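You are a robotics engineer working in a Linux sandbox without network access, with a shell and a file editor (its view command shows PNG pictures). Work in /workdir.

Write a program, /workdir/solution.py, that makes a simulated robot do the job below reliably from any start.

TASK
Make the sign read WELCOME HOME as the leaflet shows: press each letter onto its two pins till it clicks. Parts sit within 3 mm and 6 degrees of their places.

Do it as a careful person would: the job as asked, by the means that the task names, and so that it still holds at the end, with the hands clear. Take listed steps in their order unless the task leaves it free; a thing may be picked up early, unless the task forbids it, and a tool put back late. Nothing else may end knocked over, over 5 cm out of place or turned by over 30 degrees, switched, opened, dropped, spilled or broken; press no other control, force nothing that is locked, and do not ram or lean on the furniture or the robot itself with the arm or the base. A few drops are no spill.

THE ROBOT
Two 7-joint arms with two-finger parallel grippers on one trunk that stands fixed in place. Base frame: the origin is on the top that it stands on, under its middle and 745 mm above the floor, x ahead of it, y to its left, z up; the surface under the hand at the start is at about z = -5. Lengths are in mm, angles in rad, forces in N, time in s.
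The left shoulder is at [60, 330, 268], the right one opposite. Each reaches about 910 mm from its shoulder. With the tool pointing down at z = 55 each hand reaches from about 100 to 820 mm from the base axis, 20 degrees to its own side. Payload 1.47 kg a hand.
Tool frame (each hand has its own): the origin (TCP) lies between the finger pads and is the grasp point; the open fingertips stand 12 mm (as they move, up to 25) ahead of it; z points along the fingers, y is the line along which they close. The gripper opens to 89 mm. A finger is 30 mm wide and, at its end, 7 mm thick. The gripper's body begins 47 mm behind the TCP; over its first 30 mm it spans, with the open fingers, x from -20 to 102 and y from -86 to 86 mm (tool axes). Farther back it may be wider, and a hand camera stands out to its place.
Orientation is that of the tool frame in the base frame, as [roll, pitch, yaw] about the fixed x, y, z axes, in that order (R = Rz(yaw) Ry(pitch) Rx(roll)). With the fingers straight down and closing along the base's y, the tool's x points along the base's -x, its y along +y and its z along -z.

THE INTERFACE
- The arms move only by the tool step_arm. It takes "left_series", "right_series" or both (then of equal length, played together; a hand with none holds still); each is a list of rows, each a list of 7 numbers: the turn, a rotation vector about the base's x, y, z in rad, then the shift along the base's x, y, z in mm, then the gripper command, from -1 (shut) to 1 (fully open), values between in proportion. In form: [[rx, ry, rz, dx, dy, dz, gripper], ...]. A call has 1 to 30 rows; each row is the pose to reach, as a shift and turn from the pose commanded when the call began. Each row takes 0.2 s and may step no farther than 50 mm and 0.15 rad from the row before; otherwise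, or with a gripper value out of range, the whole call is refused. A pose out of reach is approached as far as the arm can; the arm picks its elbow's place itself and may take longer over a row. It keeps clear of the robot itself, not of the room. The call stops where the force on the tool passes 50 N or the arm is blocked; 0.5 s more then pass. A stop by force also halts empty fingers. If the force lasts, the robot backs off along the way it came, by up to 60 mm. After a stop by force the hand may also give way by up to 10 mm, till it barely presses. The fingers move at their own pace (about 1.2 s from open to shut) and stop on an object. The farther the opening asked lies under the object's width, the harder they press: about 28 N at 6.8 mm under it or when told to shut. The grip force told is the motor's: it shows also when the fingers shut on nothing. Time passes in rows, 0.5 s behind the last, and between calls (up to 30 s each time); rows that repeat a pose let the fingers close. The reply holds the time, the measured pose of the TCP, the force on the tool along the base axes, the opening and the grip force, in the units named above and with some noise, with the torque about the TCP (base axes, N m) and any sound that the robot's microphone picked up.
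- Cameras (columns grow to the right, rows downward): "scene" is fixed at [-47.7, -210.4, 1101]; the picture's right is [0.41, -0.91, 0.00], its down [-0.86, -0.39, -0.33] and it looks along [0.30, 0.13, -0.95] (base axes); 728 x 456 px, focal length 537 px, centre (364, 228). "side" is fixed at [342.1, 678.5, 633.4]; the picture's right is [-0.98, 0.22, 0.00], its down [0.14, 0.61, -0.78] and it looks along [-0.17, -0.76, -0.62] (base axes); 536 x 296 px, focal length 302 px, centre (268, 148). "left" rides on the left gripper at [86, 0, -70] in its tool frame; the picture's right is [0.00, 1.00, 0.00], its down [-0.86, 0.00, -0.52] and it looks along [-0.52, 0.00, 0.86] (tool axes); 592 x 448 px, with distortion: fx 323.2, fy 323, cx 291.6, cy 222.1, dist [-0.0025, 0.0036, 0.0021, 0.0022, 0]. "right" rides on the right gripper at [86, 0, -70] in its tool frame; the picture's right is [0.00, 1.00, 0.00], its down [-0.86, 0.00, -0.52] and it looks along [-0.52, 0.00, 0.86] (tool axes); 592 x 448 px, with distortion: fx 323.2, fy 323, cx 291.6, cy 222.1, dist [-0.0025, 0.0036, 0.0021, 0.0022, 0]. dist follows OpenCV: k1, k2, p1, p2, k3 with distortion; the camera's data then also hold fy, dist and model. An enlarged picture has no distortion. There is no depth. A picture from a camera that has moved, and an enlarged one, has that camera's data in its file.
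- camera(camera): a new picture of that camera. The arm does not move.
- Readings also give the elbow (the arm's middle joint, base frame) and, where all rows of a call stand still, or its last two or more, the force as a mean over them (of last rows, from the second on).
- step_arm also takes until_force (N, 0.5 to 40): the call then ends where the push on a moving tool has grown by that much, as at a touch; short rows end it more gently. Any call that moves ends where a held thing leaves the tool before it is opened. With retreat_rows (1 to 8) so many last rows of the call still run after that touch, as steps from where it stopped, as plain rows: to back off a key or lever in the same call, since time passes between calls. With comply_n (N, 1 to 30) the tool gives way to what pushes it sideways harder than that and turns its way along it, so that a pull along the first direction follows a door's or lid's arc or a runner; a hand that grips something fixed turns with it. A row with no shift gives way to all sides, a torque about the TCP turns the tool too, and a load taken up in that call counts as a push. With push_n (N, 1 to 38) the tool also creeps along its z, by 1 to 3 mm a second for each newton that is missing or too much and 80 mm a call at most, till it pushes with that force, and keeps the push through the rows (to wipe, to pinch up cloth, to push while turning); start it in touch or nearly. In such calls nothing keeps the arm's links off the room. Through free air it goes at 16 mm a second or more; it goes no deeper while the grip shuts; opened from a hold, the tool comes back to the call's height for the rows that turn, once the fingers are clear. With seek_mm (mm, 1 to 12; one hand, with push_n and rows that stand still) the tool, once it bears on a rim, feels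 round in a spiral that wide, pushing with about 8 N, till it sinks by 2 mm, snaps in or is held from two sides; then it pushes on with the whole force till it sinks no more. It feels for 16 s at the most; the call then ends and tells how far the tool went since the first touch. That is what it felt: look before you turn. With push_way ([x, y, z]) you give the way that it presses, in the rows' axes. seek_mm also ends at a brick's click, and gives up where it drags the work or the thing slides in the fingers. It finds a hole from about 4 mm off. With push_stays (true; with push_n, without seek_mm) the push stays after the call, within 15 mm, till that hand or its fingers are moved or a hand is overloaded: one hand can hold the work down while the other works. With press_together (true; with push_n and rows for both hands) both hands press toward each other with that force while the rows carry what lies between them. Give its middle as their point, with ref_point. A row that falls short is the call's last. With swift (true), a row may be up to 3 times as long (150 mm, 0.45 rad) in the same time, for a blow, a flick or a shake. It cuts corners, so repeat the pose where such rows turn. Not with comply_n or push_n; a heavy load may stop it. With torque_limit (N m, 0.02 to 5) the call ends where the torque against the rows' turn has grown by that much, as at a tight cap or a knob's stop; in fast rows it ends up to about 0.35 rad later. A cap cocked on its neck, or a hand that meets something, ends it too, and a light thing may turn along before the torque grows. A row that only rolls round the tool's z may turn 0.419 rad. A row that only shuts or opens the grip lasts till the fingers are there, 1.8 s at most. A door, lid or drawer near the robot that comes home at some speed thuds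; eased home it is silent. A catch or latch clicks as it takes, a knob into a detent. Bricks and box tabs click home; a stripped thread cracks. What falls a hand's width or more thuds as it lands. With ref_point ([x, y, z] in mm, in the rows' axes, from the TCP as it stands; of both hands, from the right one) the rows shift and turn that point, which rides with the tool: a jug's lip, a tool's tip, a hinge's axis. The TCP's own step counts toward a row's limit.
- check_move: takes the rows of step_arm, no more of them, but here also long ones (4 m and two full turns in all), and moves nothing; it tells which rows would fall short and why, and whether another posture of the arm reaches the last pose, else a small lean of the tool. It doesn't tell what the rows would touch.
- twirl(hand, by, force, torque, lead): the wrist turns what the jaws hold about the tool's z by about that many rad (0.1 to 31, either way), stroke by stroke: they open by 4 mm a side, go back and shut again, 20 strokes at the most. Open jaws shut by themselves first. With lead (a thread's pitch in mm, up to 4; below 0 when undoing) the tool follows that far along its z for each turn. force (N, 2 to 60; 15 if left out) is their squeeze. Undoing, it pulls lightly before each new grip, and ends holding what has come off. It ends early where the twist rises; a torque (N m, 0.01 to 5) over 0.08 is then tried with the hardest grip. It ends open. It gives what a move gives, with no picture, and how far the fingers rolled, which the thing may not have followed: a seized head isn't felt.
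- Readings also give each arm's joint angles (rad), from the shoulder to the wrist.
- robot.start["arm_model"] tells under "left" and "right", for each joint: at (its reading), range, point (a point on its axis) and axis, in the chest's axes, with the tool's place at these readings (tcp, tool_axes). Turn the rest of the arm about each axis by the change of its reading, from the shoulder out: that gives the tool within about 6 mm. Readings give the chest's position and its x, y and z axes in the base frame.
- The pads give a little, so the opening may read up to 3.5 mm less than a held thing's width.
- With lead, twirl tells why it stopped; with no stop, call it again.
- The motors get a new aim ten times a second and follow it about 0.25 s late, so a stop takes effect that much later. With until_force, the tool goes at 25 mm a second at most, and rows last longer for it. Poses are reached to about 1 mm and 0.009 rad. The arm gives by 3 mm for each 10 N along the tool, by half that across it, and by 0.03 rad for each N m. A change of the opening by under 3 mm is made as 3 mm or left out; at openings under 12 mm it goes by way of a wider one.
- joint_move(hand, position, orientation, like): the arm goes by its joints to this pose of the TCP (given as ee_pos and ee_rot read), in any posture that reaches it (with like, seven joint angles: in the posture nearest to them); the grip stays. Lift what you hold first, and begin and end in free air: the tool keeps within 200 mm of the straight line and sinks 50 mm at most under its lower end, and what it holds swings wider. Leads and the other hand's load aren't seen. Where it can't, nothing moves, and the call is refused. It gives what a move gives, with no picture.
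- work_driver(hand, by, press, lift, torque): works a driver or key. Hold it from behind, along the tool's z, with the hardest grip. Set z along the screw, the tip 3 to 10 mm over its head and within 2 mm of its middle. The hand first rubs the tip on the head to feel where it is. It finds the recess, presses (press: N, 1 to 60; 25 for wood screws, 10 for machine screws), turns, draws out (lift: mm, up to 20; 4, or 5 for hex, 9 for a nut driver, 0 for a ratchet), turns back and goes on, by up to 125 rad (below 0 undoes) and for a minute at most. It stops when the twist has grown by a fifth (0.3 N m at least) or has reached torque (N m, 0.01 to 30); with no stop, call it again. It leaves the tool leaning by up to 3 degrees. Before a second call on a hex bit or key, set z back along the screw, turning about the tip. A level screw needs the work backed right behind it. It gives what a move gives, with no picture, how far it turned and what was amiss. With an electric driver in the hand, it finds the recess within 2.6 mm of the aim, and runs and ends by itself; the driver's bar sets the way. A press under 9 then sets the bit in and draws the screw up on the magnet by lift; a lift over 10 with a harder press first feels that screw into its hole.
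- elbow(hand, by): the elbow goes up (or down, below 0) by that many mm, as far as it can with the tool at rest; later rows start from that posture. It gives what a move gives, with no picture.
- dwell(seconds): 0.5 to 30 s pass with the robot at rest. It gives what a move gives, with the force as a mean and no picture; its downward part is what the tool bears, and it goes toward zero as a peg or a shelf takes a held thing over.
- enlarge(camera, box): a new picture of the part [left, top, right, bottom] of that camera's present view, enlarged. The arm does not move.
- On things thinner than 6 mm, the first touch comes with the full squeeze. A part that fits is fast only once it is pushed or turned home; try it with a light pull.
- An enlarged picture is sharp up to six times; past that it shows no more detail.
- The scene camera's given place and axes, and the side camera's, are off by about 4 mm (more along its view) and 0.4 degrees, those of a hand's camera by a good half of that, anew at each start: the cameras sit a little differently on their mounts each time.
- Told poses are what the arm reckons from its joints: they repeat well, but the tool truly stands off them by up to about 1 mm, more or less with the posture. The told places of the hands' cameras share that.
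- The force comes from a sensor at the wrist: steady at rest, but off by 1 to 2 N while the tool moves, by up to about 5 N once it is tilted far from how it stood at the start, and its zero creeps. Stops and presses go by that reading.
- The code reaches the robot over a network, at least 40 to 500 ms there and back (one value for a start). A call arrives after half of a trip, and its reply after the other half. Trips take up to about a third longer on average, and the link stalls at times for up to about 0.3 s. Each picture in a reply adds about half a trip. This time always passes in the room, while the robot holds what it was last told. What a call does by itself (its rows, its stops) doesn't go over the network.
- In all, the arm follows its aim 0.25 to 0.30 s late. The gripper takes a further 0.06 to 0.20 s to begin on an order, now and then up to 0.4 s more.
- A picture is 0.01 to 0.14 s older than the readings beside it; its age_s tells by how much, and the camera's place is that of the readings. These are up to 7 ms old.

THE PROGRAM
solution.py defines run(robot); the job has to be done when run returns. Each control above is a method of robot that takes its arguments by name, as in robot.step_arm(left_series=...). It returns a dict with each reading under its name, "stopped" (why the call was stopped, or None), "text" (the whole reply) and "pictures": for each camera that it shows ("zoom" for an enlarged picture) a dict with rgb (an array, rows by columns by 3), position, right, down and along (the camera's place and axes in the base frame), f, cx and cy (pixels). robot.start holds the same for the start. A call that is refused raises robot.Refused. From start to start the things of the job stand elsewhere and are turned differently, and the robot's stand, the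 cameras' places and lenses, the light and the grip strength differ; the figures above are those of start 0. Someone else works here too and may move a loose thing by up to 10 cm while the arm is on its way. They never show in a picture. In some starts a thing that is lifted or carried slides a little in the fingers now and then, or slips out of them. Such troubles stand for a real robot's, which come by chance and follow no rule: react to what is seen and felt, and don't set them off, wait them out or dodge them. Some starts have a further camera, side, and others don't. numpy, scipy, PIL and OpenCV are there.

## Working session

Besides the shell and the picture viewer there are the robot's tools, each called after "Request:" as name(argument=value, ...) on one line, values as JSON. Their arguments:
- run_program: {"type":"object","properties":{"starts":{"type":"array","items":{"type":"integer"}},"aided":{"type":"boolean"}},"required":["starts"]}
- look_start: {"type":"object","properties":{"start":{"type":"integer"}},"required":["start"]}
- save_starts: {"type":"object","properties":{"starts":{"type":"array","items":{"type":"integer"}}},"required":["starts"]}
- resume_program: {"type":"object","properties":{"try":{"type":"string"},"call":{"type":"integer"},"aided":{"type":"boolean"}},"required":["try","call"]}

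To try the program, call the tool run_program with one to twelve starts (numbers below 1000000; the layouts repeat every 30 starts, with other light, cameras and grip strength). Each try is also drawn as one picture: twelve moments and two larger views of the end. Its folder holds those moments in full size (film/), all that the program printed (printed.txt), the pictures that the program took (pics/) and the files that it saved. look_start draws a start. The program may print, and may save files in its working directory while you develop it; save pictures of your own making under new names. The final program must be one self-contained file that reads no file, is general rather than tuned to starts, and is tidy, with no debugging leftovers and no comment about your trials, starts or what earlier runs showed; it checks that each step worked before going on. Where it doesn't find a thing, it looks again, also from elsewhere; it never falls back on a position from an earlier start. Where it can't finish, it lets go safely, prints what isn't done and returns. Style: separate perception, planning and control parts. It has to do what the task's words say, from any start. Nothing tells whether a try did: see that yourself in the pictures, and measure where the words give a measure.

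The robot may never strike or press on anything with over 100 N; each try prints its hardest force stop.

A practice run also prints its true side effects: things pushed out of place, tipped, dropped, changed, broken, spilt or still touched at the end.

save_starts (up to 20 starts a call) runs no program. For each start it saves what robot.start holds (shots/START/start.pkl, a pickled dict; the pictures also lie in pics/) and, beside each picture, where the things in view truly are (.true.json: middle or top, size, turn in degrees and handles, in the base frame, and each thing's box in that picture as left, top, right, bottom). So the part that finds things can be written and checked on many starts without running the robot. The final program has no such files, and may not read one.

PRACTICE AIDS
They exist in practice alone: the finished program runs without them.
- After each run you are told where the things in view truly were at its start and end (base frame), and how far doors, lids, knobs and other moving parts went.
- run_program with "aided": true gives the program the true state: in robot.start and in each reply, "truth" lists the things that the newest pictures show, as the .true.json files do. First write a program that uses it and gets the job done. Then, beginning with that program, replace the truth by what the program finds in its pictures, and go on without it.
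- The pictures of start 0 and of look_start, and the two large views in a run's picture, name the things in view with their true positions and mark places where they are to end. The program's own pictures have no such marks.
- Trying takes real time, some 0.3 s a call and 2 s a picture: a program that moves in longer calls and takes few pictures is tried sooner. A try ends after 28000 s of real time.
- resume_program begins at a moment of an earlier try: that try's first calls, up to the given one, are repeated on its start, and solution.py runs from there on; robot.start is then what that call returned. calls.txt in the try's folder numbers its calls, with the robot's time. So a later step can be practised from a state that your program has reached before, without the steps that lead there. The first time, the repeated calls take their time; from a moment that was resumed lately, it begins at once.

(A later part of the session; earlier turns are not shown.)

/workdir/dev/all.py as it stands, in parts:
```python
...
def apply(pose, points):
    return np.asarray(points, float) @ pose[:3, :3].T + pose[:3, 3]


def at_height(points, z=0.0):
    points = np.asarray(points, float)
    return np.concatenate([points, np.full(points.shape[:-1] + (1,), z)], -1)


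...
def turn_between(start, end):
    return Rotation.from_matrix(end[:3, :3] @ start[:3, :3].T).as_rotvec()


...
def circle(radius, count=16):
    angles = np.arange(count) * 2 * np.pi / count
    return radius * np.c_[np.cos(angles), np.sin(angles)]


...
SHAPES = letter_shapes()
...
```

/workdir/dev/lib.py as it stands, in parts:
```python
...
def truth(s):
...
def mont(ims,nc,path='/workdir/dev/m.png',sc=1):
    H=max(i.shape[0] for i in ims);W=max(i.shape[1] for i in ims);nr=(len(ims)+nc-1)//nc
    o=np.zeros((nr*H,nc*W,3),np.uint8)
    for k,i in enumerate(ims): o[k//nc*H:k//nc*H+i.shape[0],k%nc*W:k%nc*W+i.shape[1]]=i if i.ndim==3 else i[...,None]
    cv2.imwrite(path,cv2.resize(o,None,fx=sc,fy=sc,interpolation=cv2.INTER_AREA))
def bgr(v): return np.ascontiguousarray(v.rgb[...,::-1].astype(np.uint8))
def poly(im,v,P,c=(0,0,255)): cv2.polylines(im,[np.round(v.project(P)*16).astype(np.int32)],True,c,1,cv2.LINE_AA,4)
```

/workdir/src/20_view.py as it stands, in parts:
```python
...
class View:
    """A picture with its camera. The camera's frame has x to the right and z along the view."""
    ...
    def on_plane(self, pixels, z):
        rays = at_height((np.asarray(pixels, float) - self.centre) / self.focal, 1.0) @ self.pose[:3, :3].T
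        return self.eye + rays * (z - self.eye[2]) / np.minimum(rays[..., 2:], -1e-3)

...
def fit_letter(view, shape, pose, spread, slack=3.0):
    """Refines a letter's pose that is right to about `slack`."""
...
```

```bash
cd /workdir; cat src/11_arm.py src/20_view.py src/21_scene.py
```

```text
# The right arm with all joints at zero, from its shoulder. The left arm is its mirror image.
SHOULDER = np.array([60.0, -330.0, 268.0])
JOINT_POINTS = np.array([(0, 0, 0), (0, 0, 0), (0, 0, 293), (52.5, 0, 293), (-25, 0, 635.5),
                         (-25, 0, 635.5), (-101, 0, 732.5)], float)
TOOL_AT_ZERO = make_pose(np.diag([-1.0, -1.0, 1.0]), (-101, 0, 882.3))
JOINT_RANGE = np.array([(-3.054, 3.054), (-2.024, 2.059), (-3.054, 3.054), (-0.052, 3.159),
                        (-3.054, 3.054), (-1.658, 3.106), (-3.054, 3.054)])
MIRROR = {"left": np.array([1.0, -1.0, 1.0]), "right": np.ones(3)}
FINGERS_DOWN = np.diag([1.0, -1.0, -1.0, 1.0])

# Capsules (end, end, radius) that wrap the arm's foot and its first six links.
LINK_CAPSULES = [
    [((0, 0, -250), (0, 0, -120), 48), ((-70, -10, -236), (-70, 10, -236), 20)],
    [((0, 0, -95), (0, 0, -25), 48), ((0, -8, 0), (0, 35, 0), 49)],
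    [((0, 72, 0), (0, 72, 108), 48), ((0, 36, 108), (0, 36, 108), 47), ((0, 0, 105), (0, 0, 185), 44)],
    [((0, 0, 215), (20, 0, 270), 44), ((52, 24, 293), (52, -30, 293), 45)],
    [((52, -70, 293), (-25, -66, 378), 44), ((-25, -33, 378), (-25, -33, 378), 43),
     ((-25, 0, 378), (-25, 0, 460), 43)],
    [((-25, -5, 485), (-25, -5, 485), 42), ((-25, -35, 515), (-25, -60, 555), 33),
     ((-25, -60, 585), (-25, -58, 635), 38)],
    [((-25, -25, 635), (-25, 20, 635), 41), ((-63, 0, 640), (-63, 0, 640), 42),
     ((-101, 0, 630), (-101, 0, 700), 41)],
]
MAST_CAPSULES = [((0, 0, 0), (0, 0, 60), 49), ((-76, 0, 102), (40, 0, 102), 33),
                 ((-10, 0, 135), (-25, 0, 195), 27), ((-30, 0, 215), (-150, 0, 690), 22),
                 ((-140, -45, 800), (-140, 45, 800), 75)]


def beads(capsules, spacing=0.7):
    """Spheres, as rows (centre, radius), that fill the capsules."""
    rows = []
    for a, b, radius in capsules:
        count = 1 + int(np.ceil(np.linalg.norm(np.subtract(b, a)) / (spacing * radius)))
        rows += [(*centre, radius) for centre in np.linspace(a, b, count)]
    return np.array(rows, float)


LINK_SPHERES = [beads(capsules) for capsules in LINK_CAPSULES]
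MAST_SPHERES = beads(MAST_CAPSULES, 0.9)


def hand_spheres(opening):
    """Spheres that wrap the gripper and its camera, in the tool's frame."""
    tip, pad = finger_reach(opening), opening / 2
    half = [(x, pad + 3.6, tip - back, 3.9) for x in (-12, -6, 0, 6, 12) for back in (3.9, 12)]
    half += [(x, pad + 6, tip - back, 8) for x in (-8, 8) for back in (24, 35)]
    half += [(0, pad + 13, tip - 50, 18), (0, pad + 25, tip - 72, 18), (0, 28, -70, 24), (0, 18, -102, 36),
             (0, 40, -165, 14)]
    middle = [(0, 0, -70, 24), (0, 0, -135, 39), (0, 0, -160, 39),
              (92, 0, -83, 22), (66, 0, -100, 13), (48, 0, -112, 13)]
    return np.concatenate([half, np.array(half) * (1, -1, 1, 1), middle])


def link_frames(joints):
    """Axes and shifts that carry each part of the right arm from zero to the given postures."""
    axes = np.broadcast_to(np.eye(3), (len(joints), 3, 3))
    frames = [(axes, np.broadcast_to(SHOULDER, (len(joints), 3)))]
    for k, point in enumerate(JOINT_POINTS):
        axes, place = frames[-1]
        turned = axes @ (rot_y if k % 2 else rot_z)(joints[:, k])
        frames.append((turned, place + (axes - turned) @ point))
    return frames


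def mirror_pose(hand, pose):
    sign = np.r_[MIRROR[hand], 1.0]
    return pose * sign * sign[:, None]


def tool_poses(hand, joints):
    axes, place = link_frames(joints)[-1]
    poses = np.tile(np.eye(4), (len(joints), 1, 1))
    poses[:, :3, :3], poses[:, :3, 3] = axes, place
    return mirror_pose(hand, poses @ TOOL_AT_ZERO)


def arm_spheres(hand, joints, tool_spheres):
    """Centres (posture by sphere) and radii of the spheres of an arm and of what rides on its tool."""
    riding = np.c_[apply(TOOL_AT_ZERO, tool_spheres[:, :3] * MIRROR[hand]), tool_spheres[:, 3]]
    parts = LINK_SPHERES + [riding]
    centres = [part[:, :3] @ axes.transpose(0, 2, 1) + place[:, None]
               for part, (axes, place) in zip(parts, link_frames(joints))]
    return np.concatenate(centres, 1) * MIRROR[hand], np.concatenate(parts)[:, 3]


def robot_spheres(reading):
    """Spheres that wrap the whole robot as it stands in a reading."""
    rows = [MAST_SPHERES]
    for hand in HANDS:
        centres, radii = arm_spheres(hand, np.array([reading[hand + "_joint angles"]]),
                                     hand_spheres(reading[hand + "_grip_width"]))
        rows.append(np.c_[centres[0], radii])
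    return np.concatenate(rows)


# ======================================================================================
# Perception
# ======================================================================================

BALL = np.concatenate([at_height(circle(np.cos(a), 12), np.sin(a)) for a in np.linspace(-1.3, 1.3, 7)])
WARMTH, COOLNESS, PALENESS = (1, 0, -1), (-1, 0, 1), (-1, 0, 2)


class View:
    """A picture with its camera. The camera's frame has x to the right and z along the view."""

    def __init__(self, picture, spheres=(), correction=None):
        self.rgb = np.asarray(picture["rgb"], np.float32)
        axes = np.column_stack([picture["right"], picture["down"], picture["along"]])
        self.pose = make_pose(Rotation.from_matrix(axes).as_matrix(), picture["position"])
        if correction is not None:
            self.pose = self.pose @ correction
        self.eye = self.pose[:3, 3]
        self.focal = float(picture["f"])
        self.centre = np.array([picture["cx"], picture["cy"]], float) - 0.5
        self.size = np.array(self.rgb.shape[1::-1])
        self.light = cv2.GaussianBlur(self.rgb @ np.float32([0.2, 0.3, 0.5]), (0, 0), 0.7)
        self.hidden = np.zeros(self.rgb.shape[:2], np.uint8)
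        for sphere in spheres:
            if (sphere[:3] - self.eye) @ self.pose[:3, 2] > sphere[3] + 15:
                self.hide(sphere[:3] + BALL * (sphere[3] + 0.006 * np.linalg.norm(sphere[:3] - self.eye)))

    def hide(self, corners):
        """Marks what lies behind a convex body as unseen."""
        cv2.fillConvexPoly(self.hidden, cv2.convexHull(self.project(corners).round().astype(np.int32)), 1)

    def shows(self, points, border=2.0):
        pixels = self.project(points)
        return self.holds(pixels, border) & (sample(self.hidden, pixels) == 0)

    def tone(self, weights):
        """A weighted sum of the channels' logarithms; NaN where the view is hidden."""
        tone = np.log(cv2.GaussianBlur(self.rgb, (0, 0), 0.8) + 6) @ np.float32(weights)
        return np.where(self.hidden > 0, np.nan, tone)

    def project(self, points):
        local = (np.asarray(points, float) - self.eye) @ self.pose[:3, :3]
        pixels = self.centre + self.focal * local[..., :2] / np.maximum(local[..., 2:], 1.0)
        return np.where(local[..., 2:] > 1.0, np.clip(pixels, -2e4, 2e4), -2e4)

    def scale(self, point):
        """Pixels to the millimetre at a point."""
        return self.focal / max(1.0, (point - self.eye) @ self.pose[:3, 2])

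    def on_plane(self, pixels, z):
        rays = at_height((np.asarray(pixels, float) - self.centre) / self.focal, 1.0) @ self.pose[:3, :3].T
        return self.eye + rays * (z - self.eye[2]) / np.minimum(rays[..., 2:], -1e-3)

    def holds(self, pixels, border=2.0):
        return ((pixels >= border) & (pixels <= self.size - 1 - border)).all(-1)


def sample(image, pixels):
    return ndimage.map_coordinates(image, [pixels[..., 1], pixels[..., 0]], order=1, mode="nearest")


def find_edges(image, pixels, normals, reach):
    """Offset and steepness of the fall in brightness near each pixel, along its normal."""
    steps = np.arange(-np.ceil(reach) - 1, np.ceil(reach) + 1.1, 0.5)
    profile = sample(image, pixels[:, None] + steps[None, :, None] * normals[:, None])
    fall = ndimage.gaussian_filter1d(profile, 1.2, axis=1, order=1, mode="nearest") * -2
    peaks = (fall[:, 1:-1] >= fall[:, :-2]) & (fall[:, 1:-1] > fall[:, 2:])
    merit = peaks * fall[:, 1:-1] * np.exp(-(steps[1:-1] / reach) ** 2)
    rows, best = np.arange(len(pixels)), merit.argmax(1) + 1
    before, at, after = (fall[rows, best + k] for k in (-1, 0, 1))
    fraction = np.clip(0.5 * (after - before) / np.maximum(2 * at - before - after, 1e-6), -1, 1)
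    return steps[best] + 0.5 * fraction, np.where(merit.max(1) > 0, at, 0.0)


def moved(pose, change):
    """A pose turned about its own origin and shifted, both in base axes."""
    return make_pose(Rotation.from_rotvec(change[3:6]).as_matrix() @ pose[:3, :3], pose[:3, 3] + change[:3])


def fit_edges(view, image, pose, edges, spread, reaches):
    """Fits a body's pose to edges in a picture.

    edges(pose) gives the points, tangents and outward directions of the edges that show from
    there. spread is how far each of the pose's six figures is expected to be off. Returns the
    pose and the share of the edges that the picture bears out.
    """
    start, change, support = pose, np.zeros(7), 0.0
    stiffness = np.diag(1.0 / np.r_[spread, 0.3] ** 2)
    for reach in reaches:
        points, tangents, outward = edges(pose)
        pixels = view.project(apply(pose, points))
        along = view.project(apply(pose, points + 0.1 * tangents)) - pixels
        normals = along[:, ::-1] * (1, -1) / np.maximum(np.linalg.norm(along, axis=1, keepdims=True), 1e-9)
        away = view.project(apply(pose, points + 0.1 * outward)) - pixels
        normals *= np.sign((normals * away).sum(1, keepdims=True))
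        offsets, steepness = find_edges(image, pixels, normals, reach)
        steepness *= view.holds(pixels)
        clear = np.clip(steepness / max(4.0, 0.5 * np.percentile(steepness, 75)), 0, 1)
        slopes = np.ones((len(points), 7))
        for k, step in enumerate(np.eye(6) * 1e-3):
            slopes[:, k] = ((view.project(apply(moved(pose, step), points)) - pixels) * normals).sum(1) * 1e3
        step = np.zeros(7)
        for width in (1.0, 0.5, 0.25, 0.25):
            miss = offsets - change[6] - slopes @ step
            weights = clear ** 2 / (1 + (miss / (width * reach)) ** 2) ** 2 / (0.3 * reach) ** 2
            step = np.linalg.solve(slopes.T * weights @ slopes + stiffness,
                                   slopes.T * weights @ (offsets - change[6]) - stiffness @ change)
        change += step
        pose = moved(start, change)
        tolerance = 0.6 + 0.15 * view.scale(pose[:3, 3])
        support = float(np.mean((np.abs(miss) < tolerance) & (clear > 0.25)))
    return pose, support


def fit_letter(view, shape, pose, spread, slack=3.0):
    """Refines a letter's pose that is right to about `slack`."""
    points, normals = shape.rims(1.0)
    tangents = np.cross((0, 0, 1), normals)
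    on_hole = np.linalg.norm(points[:, None, :2] - shape.holes, axis=2).min(1) < HOLE_RADIUS + 0.1

    def edges(now):
        eye = apply(inverse(now), view.eye)
        wall_hidden = ((eye - points) * normals).sum(1) < 0.02 * abs(eye[2])
        wall_wide = ((eye - points) * normals).sum(1) > 0.15 * abs(eye[2])
        keep = wall_hidden | wall_wide | on_hole
        return points[keep], tangents[keep], normals[keep]

    scale = view.scale(pose[:3, 3])
    reaches = [max(2.0, scale * mm) for mm in (slack, slack * 0.7, slack * 0.4, 0.7, 0.5)]
    return fit_edges(view, view.light, pose, edges, spread, reaches)


def contrast(views, tones, inner, outer, places, full):
    """For each (x, y, yaw), how well the inner points outdo the outer ones in tone.

    A pair counts as 1 at most, which it reaches where the tones differ by `full` in each view.
    """
    scores = np.zeros(len(places))
    for yaw in np.unique(places[:, 2]):
        chosen = places[:, 2] == yaw
        points = at_height(places[chosen, :2])[:, None] + np.r_[inner, outer] @ rot_z(yaw).T
        total = seen = 0.0
        for view, tone in zip(views, tones):
            pixels = np.clip(view.project(points) + 1.5, 0, view.size + 1).astype(int)
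            values = tone[pixels[..., 1], pixels[..., 0]]
            gain = np.clip((values[:, :len(inner)] - values[:, len(inner):]) / full, -1, 1)
            total, seen = total + np.nan_to_num(gain), seen + np.isfinite(gain)
        scores[chosen] = (total / (seen + 0.5)).mean(1)
    return scores


def find_rectangle(views, weights, full, plane, half, places, step):
    """The (x, y, yaw) near the given ones at which a rectangle in `plane` stands out best."""
    tones = [np.pad(view.tone(weights), 1, constant_values=np.nan) for view in views]
    points, normals = edge_samples(rectangle(*half), sum(half) / 14)
    nearby = grid(*[np.arange(-2, 3)] * 3) * (0.5, 0.5, 0.5 / max(half))
    while True:
        gap = max(0.75 * step, 4.0)
        inner, outer = (apply(plane, at_height(points + side * gap * normals)) for side in (-1, 1))
        scores = contrast(views, tones, inner, outer, places, full)
        if step < 3:
            return places[scores.argmax()], float(scores.max())
        best = places[np.argsort(-scores)[:12]]
        places, step = np.unique((best[:, None] + step * nearby).reshape(-1, 3).round(6), axis=0), step / 2


def find_table(views):
    places = grid(np.arange(100, 460, 32), np.arange(-480, 481, 32), np.radians(np.arange(-150, -29, 3)))
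    feet = np.array([SHOULDER * MIRROR[hand] for hand in HANDS])
    feet = (feet - at_height(places[:, None, :2])) @ rot_z(places[:, 2])
    places = places[(np.abs(feet[..., :2]) < TABLE_HALF).all((1, 2))]
    (x, y, yaw), score = find_rectangle(views, WARMTH, 0.15, shift(z=TABLE_LEVEL), TABLE_HALF, places, 32)
    return shift(x, y, TABLE_LEVEL, yaw), score


def places_on(table, step, yaws):
    spots = apply(table, at_height(grid(np.arange(-420, 421, step), np.arange(-320, 321, step))))
    return np.concatenate([at_height(spots[:, :2], yaw_of(table) + yaw) for yaw in yaws])


def find_leaflet(views, table):
    places = places_on(table, 20, np.radians(np.arange(-30, 31, 5)))
    plane = shift(z=table[2, 3]) @ SHEET
    half = (LEAFLET_HALF[0], LEAFLET_LENGTH / 2)
    (x, y, yaw), score = find_rectangle(views, PALENESS, 0.5, plane, half, places, 20)
    return shift(x, y, table[2, 3], yaw), score


def find_board(views, table):
    """The board's pose but for half a turn, from the outline of its teal face."""
    places = places_on(table, 24, np.radians(np.arange(-90, 90, 6)))
    level = table[2, 3] + BOARD_THICKNESS
    half = np.subtract(BOARD_HALF, BORDER_WIDTH)
    (x, y, yaw), score = find_rectangle(views, COOLNESS, 0.9, shift(z=level + 1), half, places, 24)
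    return shift(x, y, level, yaw), score
```

```bash
cd /workdir; cat dev/lib.py dev/xlib.py dev/kin0.py dev/fing.py dev/t2.py dev/mont.py
```

```text
import pickle,glob,json,time,sys,os
exec(compile(''.join(open(f).read() for f in sorted(glob.glob('/workdir/src/*.py'))),'/workdir/dev/all.py','exec'))
open('/workdir/dev/all.py','w').write(''.join(open(f).read() for f in sorted(glob.glob('/workdir/src/*.py'))))
np.set_printoptions(precision=2,suppress=True,linewidth=200)
def start(s): return pickle.load(open(f'/workdir/shots/{s}/start.pkl','rb'))
def truth(s):
    th={}
    for f in glob.glob(f'/workdir/shots/{s}/pics/*.true.json'):
        for t in json.load(open(f))['things']: th[(t['name'],tuple(t['centre']))]=t
    o={'letters':[]}
    for t in th.values():
        x,y,_=t['centre'];z=t['foot_top_z'][0];a=np.radians(t['yaw'])
        if 'letter' in t['name']: o['letters'].append((t['name'][7].upper(),shift(x,y,z+16,a)))
        elif 'board' in t['name']: o['board']=shift(x,y,z+16,a)
        else: o['leaflet']=shift(x,y,z,a)
    return o
def mont(ims,nc,path='/workdir/dev/m.png',sc=1):
    H=max(i.shape[0] for i in ims);W=max(i.shape[1] for i in ims);nr=(len(ims)+nc-1)//nc
    o=np.zeros((nr*H,nc*W,3),np.uint8)
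    for k,i in enumerate(ims): o[k//nc*H:k//nc*H+i.shape[0],k%nc*W:k%nc*W+i.shape[1]]=i if i.ndim==3 else i[...,None]
    cv2.imwrite(path,cv2.resize(o,None,fx=sc,fy=sc,interpolation=cv2.INTER_AREA))
def bgr(v): return np.ascontiguousarray(v.rgb[...,::-1].astype(np.uint8))
def poly(im,v,P,c=(0,0,255)): cv2.polylines(im,[np.round(v.project(P)*16).astype(np.int32)],True,c,1,cv2.LINE_AA,4)
import numpy as np, pickle, time
from scipy.spatial.transform import Rotation as Rot
np.set_printoptions(precision=2,suppress=True,linewidth=200)
def down(yaw):
    return Rot.from_euler('z',yaw).as_matrix()@np.diag([-1.,1,-1])
class X:
    def __init__(s,robot):
        s.r=robot; s.last=robot.start; s.g={'left':1,'right':1}; s.n=0
    def pose(s,h):
        return np.array(s.last[h+'_ee_pos']),Rot.from_euler('xyz',s.last[h+'_ee_rot']).as_matrix()
    def show(s,h,tag=''):
        l=s.last
        print(tag,'t',l['time_s'],l[h+'_ee_pos'],l[h+'_ee_rot'],'F',l[h+'_wrist_force'],'T',l[h+'_torque'],'w',l[h+'_grip_width'],l[h+'_finger_force'],l[h+'_joint angles'],l['stopped'],{k:v for k,v in l.items() if not k.startswith(('left_','right_','chest','left joints','right joints')) and k not in('text','pictures','truth','time_s','stopped','arm_model')},list(l.get('pictures',{})))
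    def go(s,h,p,R=None,g=None,step=40,tag='',**kw):
        p0,R0=s.pose(h)
        if R is None:R=R0
        if g is not None:s.g[h]=g
        rv=Rot.from_matrix(R@R0.T).as_rotvec(); d=np.array(p)-p0
        n=int(max(1,np.ceil(np.linalg.norm(d)/step),np.ceil(np.linalg.norm(rv)/0.14)))
        rows=[[*(rv*i/n),*(d*i/n),s.g[h]] for i in range(1,n+1)]
        s.last=s.r.step_arm(**{h+'_series':[[float(v) for v in r] for r in rows]},**kw); s.show(h,tag)
        return s.last
    def rel(s,h,d,g=None,n=1,tag='',rv=(0,0,0),**kw):
        if g is not None:s.g[h]=g
        rows=[[*(np.array(rv)*i/n),*(np.array(d)*i/n),s.g[h]] for i in range(1,n+1)]
        s.last=s.r.step_arm(**{h+'_series':[[float(v) for v in r] for r in rows]},**kw); s.show(h,tag)
        return s.last
    def pic(s,c,name,box=None):
        r=s.r.camera(camera=c) if box is None else s.r.enlarge(camera=c,box=box)
        p=r['pictures'][c if box is None else 'zoom']
        pickle.dump({'pic':p,'state':{k:v for k,v in s.last.items() if k!='pictures'},'reply':{k:v for k,v in r.items() if k!='pictures'}},open(name+'.pkl','wb'))
        print(name,{k:(v if k!='rgb' else v.shape) for k,v in p.items()})
        return p,r
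SHOULDER = np.array([60.0, -330.0, 268.0])
JOINT_POINTS = np.array([[0, 0, 0], [0, 0, 0], [0, 0, 293], [52.5, 0, 293], [-25, 0, 635.5], [-25, 0, 635.5], [-101, 0, 732.5]], float)
TCP0=np.array([-101,0,882.3]); T0=np.diag([-1.,-1,1])
LIM=np.array([[-3.05433, 3.05433], [-2.02458, 2.05949], [-3.05433, 3.05433], [-0.05236, 3.15905], [-3.05433, 3.05433], [-1.65806, 3.10669], [-3.05433, 3.05433]])
def rz(a):
    a=np.asarray(a,float);c,s,o=np.cos(a),np.sin(a),np.zeros_like(a)
    return np.stack([c,-s,o,s,c,o,o,o,o+1],-1).reshape(a.shape+(3,3))
def ry(a):
    a=np.asarray(a,float);c,s,o=np.cos(a),np.sin(a),np.zeros_like(a)
    return np.stack([c,o,s,o,o+1,o,-s,o,c],-1).reshape(a.shape+(3,3))
def wrap(a): return (a+np.pi)%(2*np.pi)-np.pi
def ik(h,p,R):
    M=np.diag([1,1 if h=='right' else -1,1.]); p=M@p-SHOULDER; R7=M@R@M@T0
    q7=np.arange(-3,3,.02); R6=R7@rz(-q7)
    d=p-149.8*R7[:,2]+R6@[76,0,-97]; a6=R6[:,:,1]; D=np.linalg.norm(d,axis=1)
    with np.errstate(invalid='ignore'):
        q4=np.arccos((D**2-297.666**2-351.159**2)/(2*297.666*351.159))+.39983
        w=[52.5,0,293]+ry(q4)@[-77.5,0,342.5]; beta=np.arctan2(w[:,0],w[:,2])
        f=d/D[:,None]; k=(a6*f).sum(1); b=a6-k[:,None]*f; n=np.linalg.norm(b,axis=1); b/=n[:,None]
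        c=-k/(np.tan(q4-beta)*n); out=[]
        for sg in (1,-1):
            fx=c[:,None]*b+sg*np.sqrt(1-c*c)[:,None]*np.cross(f,b)
            R3=np.stack([fx,np.cross(f,fx),f],-1)@ry(-beta)
            W=np.swapaxes(R3@ry(q4),1,2)@R6
            q5=np.arctan2(-W[:,0,1],W[:,1,1]);q6=np.arctan2(-W[:,2,0],W[:,2,2])
            for s in (1,-1):
                out.append(np.stack([np.arctan2(s*R3[:,1,2],s*R3[:,0,2]),s*np.arccos(R3[:,2,2]),np.arctan2(s*R3[:,2,1],-s*R3[:,2,0]),q4,q5,q6,q7],1))
    q=np.concatenate(out); q=q[((q>LIM[:,0])&(q<LIM[:,1])).all(1)]
    return q[np.argsort(q[:,2]**2+q[:,4]**2)]
def jm(x,h,p,R,q=None):
    if q is None:q=ik(h,np.array(p,float),R)[0]
    t=time.time()
    try:
        x.last=x.r.joint_move(hand=h,position=[float(v) for v in p],orientation=Rot.from_matrix(R).as_euler('xyz').tolist(),like=q.tolist()); x.show(h,f'JM {p} {q}')
    except x.r.Refused as e: print('REFUSED',p,q,e)
import pickle,glob
exec(''.join(open(f).read() for f in sorted(glob.glob('/workdir/src/[012]0*.py'))))
np.set_printoptions(precision=2,suppress=True,linewidth=200)
def model(g,w):
    xm,xp,t,dz=g; zt=finger_reach(w); P=[];T=[];N=[]
    for s in (1,-1):
        for x in np.arange(-11,11.1,1): P.append((x,s*w/2,zt-dz));T.append((1,0,0));N.append((0,-s,1))
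        for y in np.arange(3.2,5.9,.3): P.append((xm,s*(w/2+y),zt));T.append((0,1,0));N.append((1,0,1))
        for z in np.arange(2,13,1): P.append((xm,s*(w/2+t),zt-z));T.append((0,0,1));N.append((1,s,0))
        for z in np.arange(4,28,1.5): P.append((-xp,s*w/2,zt-z));T.append((0,0,1));N.append((-1,-s,0))
    return np.array(P),np.array(T,float),-np.array(N,float)
D=[];g=np.array([16,15,7,0.5])
for s in range(30):
    d=pickle.load(open(f'/workdir/shots/{s}/start.pkl','rb'))
    for h in HANDS:
        v=View(d['pictures'][h]); T=make_pose(Rotation.from_euler('xyz',d[h+'_ee_rot']).as_matrix(),d[h+'_ee_pos'])
        p=d['pictures'][h];K=np.array([[p['f'],0,p['cx']-.5],[0,p['fy'],p['cy']-.5],[0,0,1]]);K2=K.copy();K2[1,1]=p['f']
        img=cv2.undistort(cv2.GaussianBlur(v.rgb.mean(2),(0,0),.7),K,p['dist'],None,K2)
        m=model(g,88.9)
        F,sup=fit_edges(v,img,T,lambda p:m,[3,3,3,.004,.004,.004],[20,12,8,4,2,2])
        P,Tn,N=m; px=v.project(apply(F,P)); al=v.project(apply(F,P+.1*Tn))-px; n=al[:,::-1]*(1,-1)/np.linalg.norm(al,axis=1,keepdims=True); n*=np.sign((n*(v.project(apply(F,P+.1*N))-px)).sum(1,keepdims=True))
        off,st=find_edges(img,px,n,3)
        corr=inverse(v.pose)@T@inverse(F)@v.pose
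        if s in(0,22): print(s,h,sup,corr[:3,3],Rotation.from_matrix(corr[:3,:3]).as_rotvec()*1000,d[h+'_grip_width'])
        D.append((v,T,px+n*off[:,None],n,st>5))
from scipy.sparse import lil_matrix
def res(x):
    P=model(x[:4],88.9)[0];o=[]
    for k,(v,T,e,n,ok) in enumerate(D):
        c=x[4+7*k:11+7*k]; C=v.pose@make_pose(Rotation.from_rotvec(c[3:6]/1000).as_matrix(),c[:3])
        F=v.pose@inverse(C)@T
        o.append(np.r_[(((v.project(apply(F,P))-e)*n).sum(1)+c[6])*ok,c/[2,2,4,4,4,4,.2]*.5])
    return np.concatenate(o)
x=np.r_[g,np.zeros(7*60)];m=len(res(x))//60
S=lil_matrix((60*m,len(x)))
S[:,:4]=1
for k in range(60):S[k*m:k*m+m,4+7*k:11+7*k]=1
r=optimize.least_squares(res,x,jac_sparsity=S,loss='soft_l1',f_scale=.5,max_nfev=60,x_scale='jac')
print(r.x[:4],np.median(abs(r.fun)));C=r.x[4:].reshape(-1,7);print(C.mean(0),C.std(0));print(C[[0,1,44,45]]);print(np.median(r.fun.reshape(60,-1),0))
from lib import *
o=[]
def err(a,b,m=360): return np.r_[a[:2,3]-b[:2,3],(np.degrees(yaw_of(a)-yaw_of(b))+m/2)%m-m/2]
for s in range(30):
    d=start(s);S=robot_spheres(d);V=[View(p,S) for c,p in d['pictures'].items() if c!=sys.argv[1]];t=truth(s)
    t0=time.time();T,a=find_table(V);L,b=find_leaflet(V,T);B,c=find_board(V,T)
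    print(s,'T',err(T,np.eye(4)),round(a,2),'L',err(L,t['leaflet']),round(b,2),'B',err(B,t['board'],180),round(c,2),round(time.time()-t0,1),'inT',err(inverse(T)@t['leaflet'],np.eye(4)),np.abs(apply(inverse(T),[p[:3,3] for n,p in t['letters']])).max(0)[:2])
    v=V[0];im=bgr(v);poly(im,v,apply(T,at_height(rectangle(*TABLE_HALF))));poly(im,v,apply(T,at_height(rectangle(*TABLE_HALF))*1.003));o.append(cv2.resize(im,(400,250),interpolation=cv2.INTER_AREA))
mont(o,5)
import sys,cv2,numpy as np
out=sys.argv[1]; nc=int(sys.argv[2]); sc=float(sys.argv[3])
ims=[cv2.imread(f) for f in sys.argv[4:]]
ims=[cv2.resize(i,None,fx=sc,fy=sc,interpolation=cv2.INTER_AREA) for i in ims]
H=max(i.shape[0] for i in ims);W=max(i.shape[1] for i in ims)
nr=(len(ims)+nc-1)//nc
o=np.zeros((nr*H,nc*W,3),np.uint8)
for k,i in enumerate(ims):
    cv2.putText(i,sys.argv[4+k].split('/')[-1][:-4],(3,14),0,0.45,(0,0,255),1)
    o[k//nc*H:k//nc*H+i.shape[0],k%nc*W:k%nc*W+i.shape[1]]=i
cv2.imwrite(out,o)
```

View /workdir/start0/pics/000_scene.png

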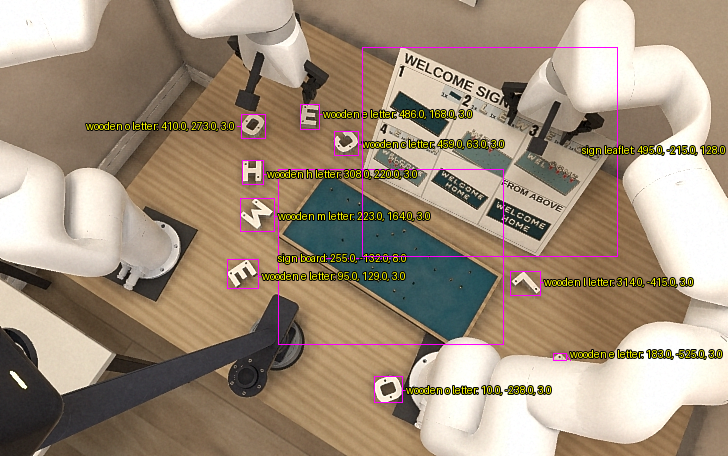

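```bash
cd /workdir; ls runs/004_start22 runs/003_start0 runs/005_start22 shots/22 shots/22/pics; cat shots/22/pics/000_scene.true.json | head -c 1500; echo; cat solution.py | tail -40; python3 dev/mont.py dev/m.png 2 1 shots/22/pics/*.png
```

```text
runs/003_start0:
b.pkl
b2.pkl
b2z.pkl
bz.pkl
calls.txt
film
film.png
h.pkl
hfull.pkl
hz.pkl
leaf.pkl
leaf2.pkl
pics
printed.txt
r0.pkl
sc.pkl
scz.pkl
solution.py

runs/004_start22:
B_left_0.pkl
B_left_0.png
B_left_1.pkl
B_left_1.png
B_left_2.pkl
B_left_2.png
B_left_3.pkl
B_left_3.png
B_left_4.pkl
B_left_4.png
B_left_5.pkl
B_left_5.png
B_left_6.pkl
B_left_6.png
B_left_7.pkl
B_left_7.png
B_left_8.pkl
B_left_8.png
B_right_10.pkl
B_right_10.png
B_right_11.pkl
B_right_11.png
B_right_12.pkl
B_right_12.png
B_right_13.pkl
B_right_13.png
B_right_14.pkl
B_right_14.png
B_right_15.pkl
B_right_15.png
B_right_16.pkl
B_right_16.png
B_right_9.pkl
B_right_9.png
L_C.pkl
L_C.png
L_E.pkl
L_E.png
L_H.pkl
L_H.png
L_L.pkl
L_L.png
L_M.pkl
L_M.png
L_M2.pkl
L_M2.png
L_O.pkl
L_O.png
L_W.pkl
L_W.png
calls.txt
film
film.png
mast0.pkl
mast0.png
mast1.pkl
mast1.png
pics
printed.txt
sc.pkl
sc.png
sd.pkl
sd.png
solution.py

runs/005_start22:
G-0.2.pkl
G-0.6.pkl
G-1.pkl
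G0.1.pkl
G0.35.pkl
G0.6.pkl
G1.pkl
calls.txt
film
film.png
pics
printed.txt
solution.py

shots/22:
pics
start.pkl

shots/22/pics:
000_left.json
000_left.png
000_left.true.json
000_right.json
000_right.png
000_right.true.json
000_scene.json
000_scene.png
000_scene.true.json
000_side.json
000_side.png
000_side.true.json
{"time_s": 0.0, "things": [{"name": "sign board", "centre": [305.0, -66.0, 5.0], "size": [440.0, 184.0, 26.0], "yaw": -89.0, "tilt": 0, "foot_top_z": [-8.0, 18.0], "box": [251, 198, 517, 374]}, {"name": "wooden w letter", "centre": [319.0, -515.0, 0.0], "size": [58.0, 50.0, 16.0], "yaw": 141.0, "tilt": 0, "foot_top_z": [-8.0, 8.0], "box": [612, 346, 656, 387]}, {"name": "wooden e letter", "centre": [110.0, -87.0, 0.0], "size": [36.0, 50.0, 16.0], "yaw": 157.0, "tilt": 0, "foot_top_z": [-8.0, 8.0], "box": [338, 371, 374, 408]}, {"name": "wooden l letter", "centre": [440.0, -256.0, 0.0], "size": [34.0, 50.0, 16.0], "yaw": -17.0, "tilt": 0, "foot_top_z": [-8.0, 8.0], "box": [489, 245, 524, 268]}, {"name": "wooden c letter", "centre": [409.0, 227.0, 0.0], "size": [44.0, 50.0, 16.0], "yaw": -26.0, "tilt": 0, "foot_top_z": [-8.0, 8.0], "box": [246, 167, 275, 195]}, {"name": "wooden o letter", "centre": [240.0, -423.0, 0.0], "size": [44.0, 50.0, 16.0], "yaw": 98.0, "tilt": 0, "foot_top_z": [-8.0, 8.0], "box": [553, 373, 583, 406]}, {"name": "wooden m letter", "centre": [527.0, 168.0, 0.0], "size": [50.0, 50.0, 16.0], "yaw": -8.0, "tilt": 0, "foot_top_z": [-8.0, 8.0], "box": [295, 124, 330, 158]}, {"name": "wooden e letter", "centre": [352.0, -427.0, 0.0], "size": [36.0, 50.0, 16.0], "yaw": 15.0, "tilt": 0, "foot_top_z": [-8.0, 8.0], "box": [571, 317, 603, 342]}, {"name": "wooden h letter", "centre": [529.0, 330.0, 0.0], "size": [40.0, 50.0, 16.0], "yaw": -7.0, "tilt":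 0, "foot_top_z
    q7=np.arange(-3,3,.02); R6=R7@rz(-q7)
    d=p-149.8*R7[:,2]+R6@[76,0,-97]; a6=R6[:,:,1]; D=np.linalg.norm(d,axis=1)
    with np.errstate(invalid='ignore'):
        q4=np.arccos((D**2-297.666**2-351.159**2)/(2*297.666*351.159))+.39983
        w=[52.5,0,293]+ry(q4)@[-77.5,0,342.5]; beta=np.arctan2(w[:,0],w[:,2])
        f=d/D[:,None]; k=(a6*f).sum(1); b=a6-k[:,None]*f; n=np.linalg.norm(b,axis=1); b/=n[:,None]
        c=-k/(np.tan(q4-beta)*n); out=[]
        for sg in (1,-1):
            fx=c[:,None]*b+sg*np.sqrt(1-c*c)[:,None]*np.cross(f,b)
            R3=np.stack([fx,np.cross(f,fx),f],-1)@ry(-beta)
            W=np.swapaxes(R3@ry(q4),1,2)@R6
            q5=np.arctan2(-W[:,0,1],W[:,1,1]);q6=np.arctan2(-W[:,2,0],W[:,2,2])
            for s in (1,-1):
                out.append(np.stack([np.arctan2(s*R3[:,1,2],s*R3[:,0,2]),s*np.arccos(R3[:,2,2]),np.arctan2(s*R3[:,2,1],-s*R3[:,2,0]),q4,q5,q6,q7],1))
    q=np.concatenate(out); q=q[((q>LIM[:,0])&(q<LIM[:,1])).all(1)]
    return q[np.argsort(q[:,2]**2+q[:,4]**2)]
def jm(x,h,p,R,q=None):
    if q is None:q=ik(h,np.array(p,float),R)[0]
    t=time.time()
    try:
        x.last=x.r.joint_move(hand=h,position=[float(v) for v in p],orientation=Rot.from_matrix(R).as_euler('xyz').tolist(),like=q.tolist()); x.show(h,f'JM {p} {q}')
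    except x.r.Refused as e: print('REFUSED',p,q,e)
def run(robot):
    x=X(robot)
    x.go('right',[415,-203,380])
    jm(x,'right',[330,-450,300],down(0.5)); print(x.last['text'])
    jm(x,'left',[371,123,300],down(0))
    jm(x,'left',[380,350,100],down(1.57))
    x.last=robot.dwell(seconds=.5); x.show('left','dw')
    x.last=robot.dwell(seconds=.5); x.show('left','dw')
    for d in ([0,0,0],[.3,0,0],[.3,0,0],[0,.3,0],[0,-.3,0],[-.6,0,0],[0,0,-10],[0,0,-10],[0,0,20],[40,0,0],[-40,0,0],[0,40,0],[0,-40,0]):
        x.rel('left',d,n=2,tag=str(d))
        x.last=robot.dwell(seconds=.5); print('   ',x.last['left_ee_pos'],x.last['left_ee_rot'])
    for g in (1,.6,.35,.1,-.2,-.6,-1):
        x.go('left',[380,350,24],down(1.57),g=g); x.rel('left',[0,0,0],n=2)
        x.rel('left',[0,0,-24],n=24,until_force=3,tag=f'touch {g}')
        x.rel('left',[0,0,40],n=2)
        x.pic('left',f'G{g}')
    for p,y in (([380,350,100],3.1),([300,100,100],-2),([200,-100,100],0),([200,-100,-20],0),([590,-100,100],0)):
        if p[2]>0 and p[0]<500: jm(x,'left',p,down(y))
```

View /workdir/dev/m.png

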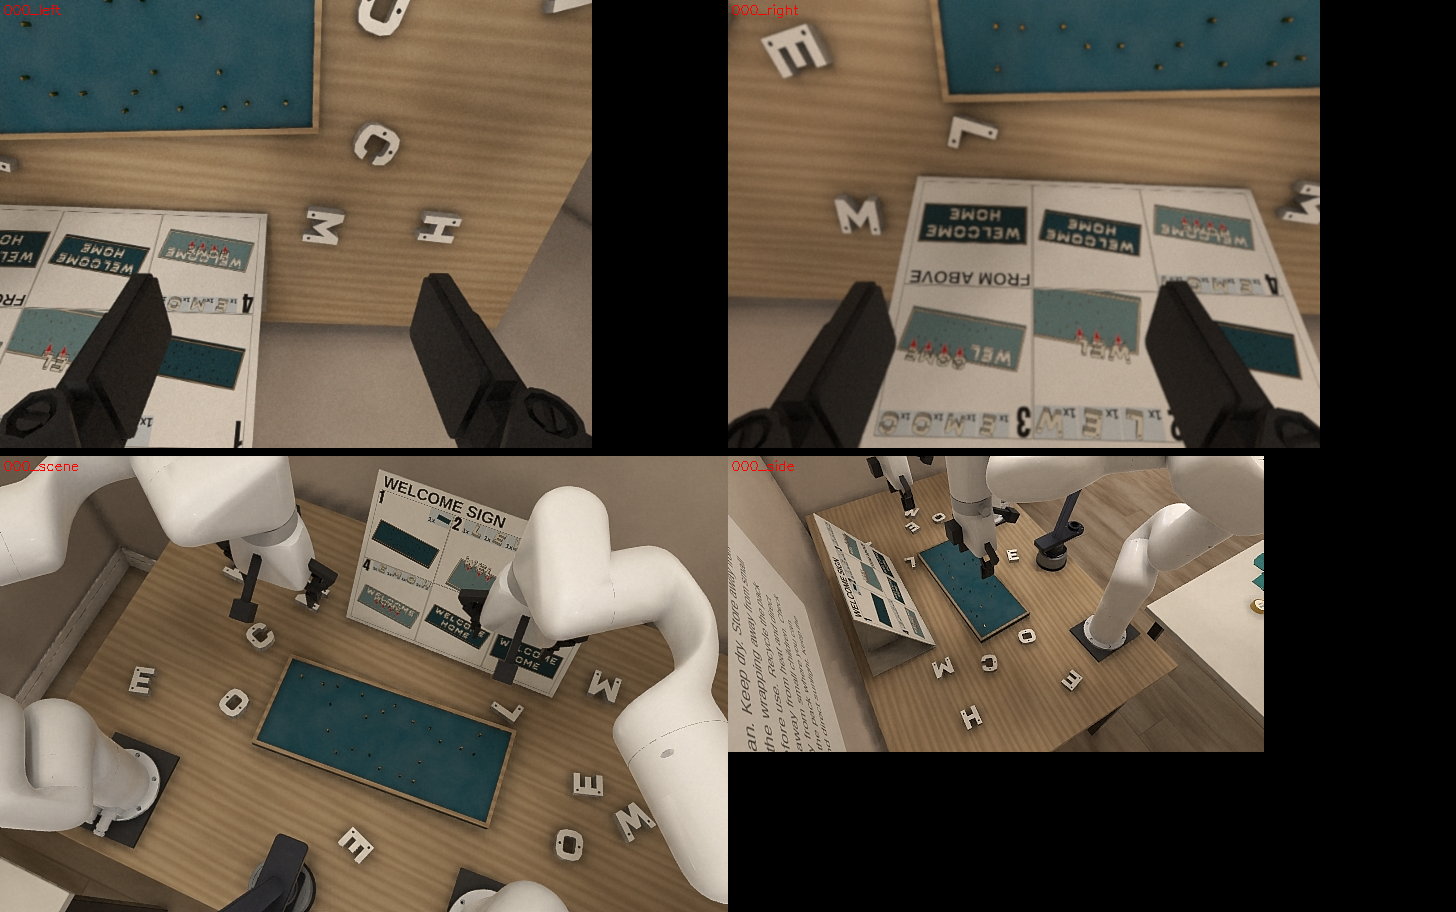

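```bash
cd /workdir/dev; cat > t3.py <<'E'
from lib import *
t=truth(22);o=[]
for f in sorted(glob.glob('../runs/004_start22/L_*.pkl')):
    d=pickle.load(open(f,'rb'));v=View(d['pic']);n=f.split('_')[-1][0]
    c=v.on_plane(v.size/2,8)
    name,P=min([l for l in t['letters'] if l[0]==n],key=lambda l:np.linalg.norm(l[1][:3,3]-c))
    t0=time.time();F,s=fit_letter(v,SHAPES[n],P,[5,5,5,.01,.01,.1])
    print(f,v.size,v.focal,v.eye,F[:3,3]-P[:3,3],np.degrees(turn_between(P,F)),s,time.time()-t0)
    im=bgr(v);sh=SHAPES[n];poly(im,v,apply(F,at_height(sh.outline)))
    if sh.counter is not None: poly(im,v,apply(F,at_height(sh.counter)))
    for h in sh.holes: poly(im,v,apply(F,at_height(circle(2.5)+h)))
    o.append(im)
mont(o,4,sc=.6)
E
python3 t3.py
```

```text
../runs/004_start22/L_C.pkl [592 450] 1037.7 [410.5 226.6 197.9] [-0.59  0.01 -0.08] [-0.15 -0.09  0.34] 1.0 0.007413625717163086
../runs/004_start22/L_E.pkl [592 450] 1037.7 [ 353.1 -428.2  198.8] [ 0.28 -1.07  6.25] [-0.23  0.07 -0.14] 1.0 0.006942272186279297
../runs/004_start22/L_H.pkl [592 450] 1037.7 [529.5 330.6 197.5] [-0.19  0.09 -0.14] [ 0.07 -0.03  0.  ] 1.0 0.007131814956665039
../runs/004_start22/L_L.pkl [592 450] 1037.7 [ 441.  -257.   197.8] [-0.85 -0.55  6.11] [-0.22 -0.1   0.02] 1.0 0.005484819412231445
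../runs/004_start22/L_M.pkl [592 450] 1037.7 [ 527.9 -417.2  201.1] [-0.09 -0.18  5.36] [-0.22 -0.15  0.44] 0.9411764705882353 0.008095979690551758
../runs/004_start22/L_M2.pkl [592 450] 1037.7 [528.9 169.6 197.4] [0.48 0.81 1.32] [ 0.03  0.02 -0.03] 0.20714285714285716 0.008470296859741211
../runs/004_start22/L_O.pkl [592 450] 1037.7 [267.6 215.8 198.3] [-0.43 -0.34  0.05] [-0.06 -0.06  0.06] 1.0 0.0066187381744384766
../runs/004_start22/L_W.pkl [592 450] 1037.7 [ 319.4 -515.7  198.3] [-0.2  -0.08  5.51] [-0.23 -0.05  0.37] 1.0 0.007880210876464844/workdir/dev/all.py:106: RuntimeWarning: invalid value encountered in divide
  normals += [np.array([b[1] - a[1], a[0] - b[0]]) / length] * count
```

View /workdir/dev/m.png

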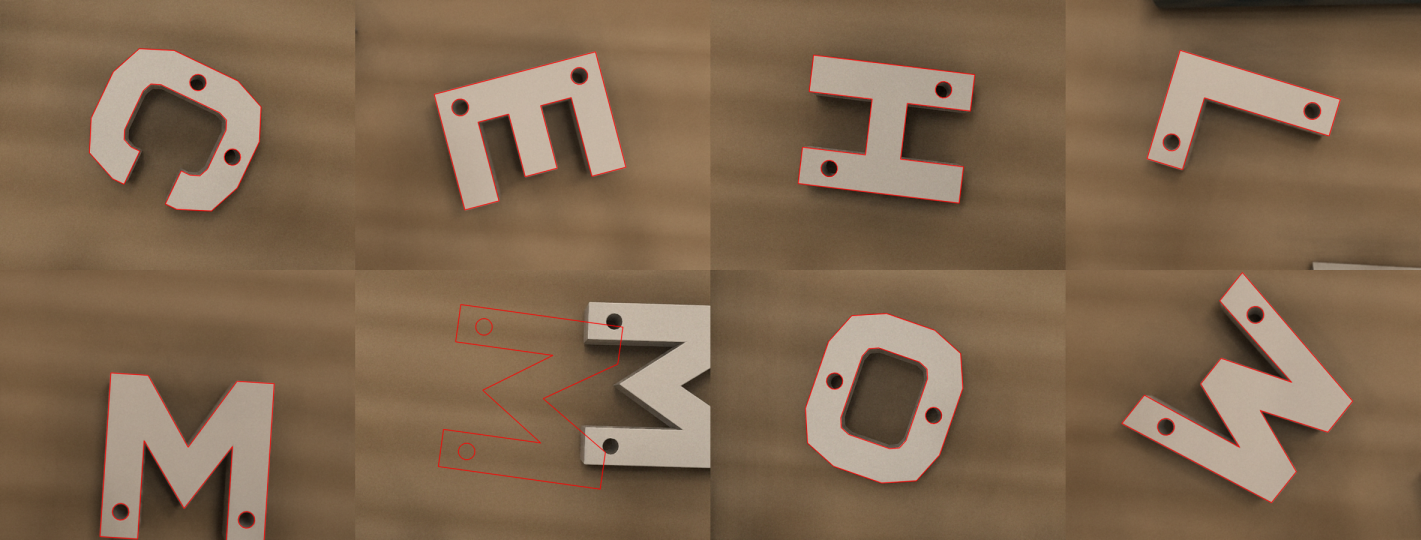

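```bash
cd /workdir/dev; cat ba2.py; python3 ba2.py | tail -50; python3 mont.py m.png 3 0.75 ../runs/004_start22/B_left_{0,2,5,7}.png ../runs/004_start22/B_right_{10,15}.png
```

```text
import pickle,cv2,glob,numpy as np
from scipy.optimize import least_squares
from scipy.spatial.transform import Rotation as Rot
np.set_printoptions(precision=2,suppress=True,linewidth=200)
Wd=dict(W=58,E=36,L=34,C=44,O=44,M=50,H=40)
H=dict(W=[(7.45,39),(50.55,39)],E=[(5.75,6.5),(5.75,43.5)],L=[(5.75,43),(27,5.5)],C=[(5.75,25),(22,44.5)],O=[(5.75,25),(38.25,25)],M=[(5.75,8),(44.25,8)],H=[(5.75,41),(34.25,9)])
pins=[]
for word,y in (('WELCOME',17),('HOME',-67)):
    x=-(sum(Wd[c] for c in word)+12*(len(word)-1))/2
    for c in word:
        pins+=[(x+a,y+b) for a,b in H[c]]; x+=Wd[c]+12
pins=np.array(pins)
V=pickle.load(open('dev/views.pkl','rb'))
for v in V:
    D=np.linalg.norm(v['q'][:,None]-pins[None],axis=2)
    j=np.nonzero(D.min(0)<7)[0]; v['j']=j; v['o']=v['n'][D.argmin(0)[j]]
def res(x,free,fs,pv):
    b=x[:4]; out=[]
    pp=pins+(x[18:62].reshape(-1,2) if free else 0)
    c,s=np.cos(b[3]),np.sin(b[3])
    P=np.c_[pp@np.array([[c,s],[-s,c]])+b[:2],np.full(22,b[2])]
    for k,v in enumerate(V):
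        e=x[4:11] if v['h']=='left' else x[11:18]
        w=x[62+6*k:68+6*k]*pv
        X=((P[v['j']]-v['p']['position']-w[:3])@Rot.from_rotvec(w[3:]/1000).as_matrix()@v['Rc']-e[:3])@Rot.from_rotvec(e[3:6]/1000).as_matrix()
        out.append(((X[:,:2]/X[:,2:]*(1+e[6]*fs/100)-v['o'])*323).ravel())
    return np.concatenate(out+[x[18:62]*.3,x[62:]*.2,x[4:18]*.02])
for free,fs,pv in ((0,0,0),(0,1,0),(1,1,0),(1,1,1),(0,0,1)):
    x=np.zeros(62+6*len(V)); x[:4]=305,-66,13,np.radians(-89)
    r=least_squares(res,x,args=(free,fs,pv),loss='soft_l1',f_scale=.3)
    n=sum(2*len(v['j']) for v in V)
    print(free,fs,pv,'med',np.median(abs(r.fun[:n])),r.x[:4],r.x[4:11],r.x[11:18])
    if free and pv: print(r.x[18:62].reshape(-1,2).T)
    if pv and free: print(r.x[62:].reshape(-1,6).T)Traceback (most recent call last):
  File "/workdir/dev/ba2.py", line 13, in <module>
    V=pickle.load(open('dev/views.pkl','rb'))
                  ~~~~^^^^^^^^^^^^^^^^^^^^^^
FileNotFoundError: [Errno 2] No such file or directory: 'dev/views.pkl'
```

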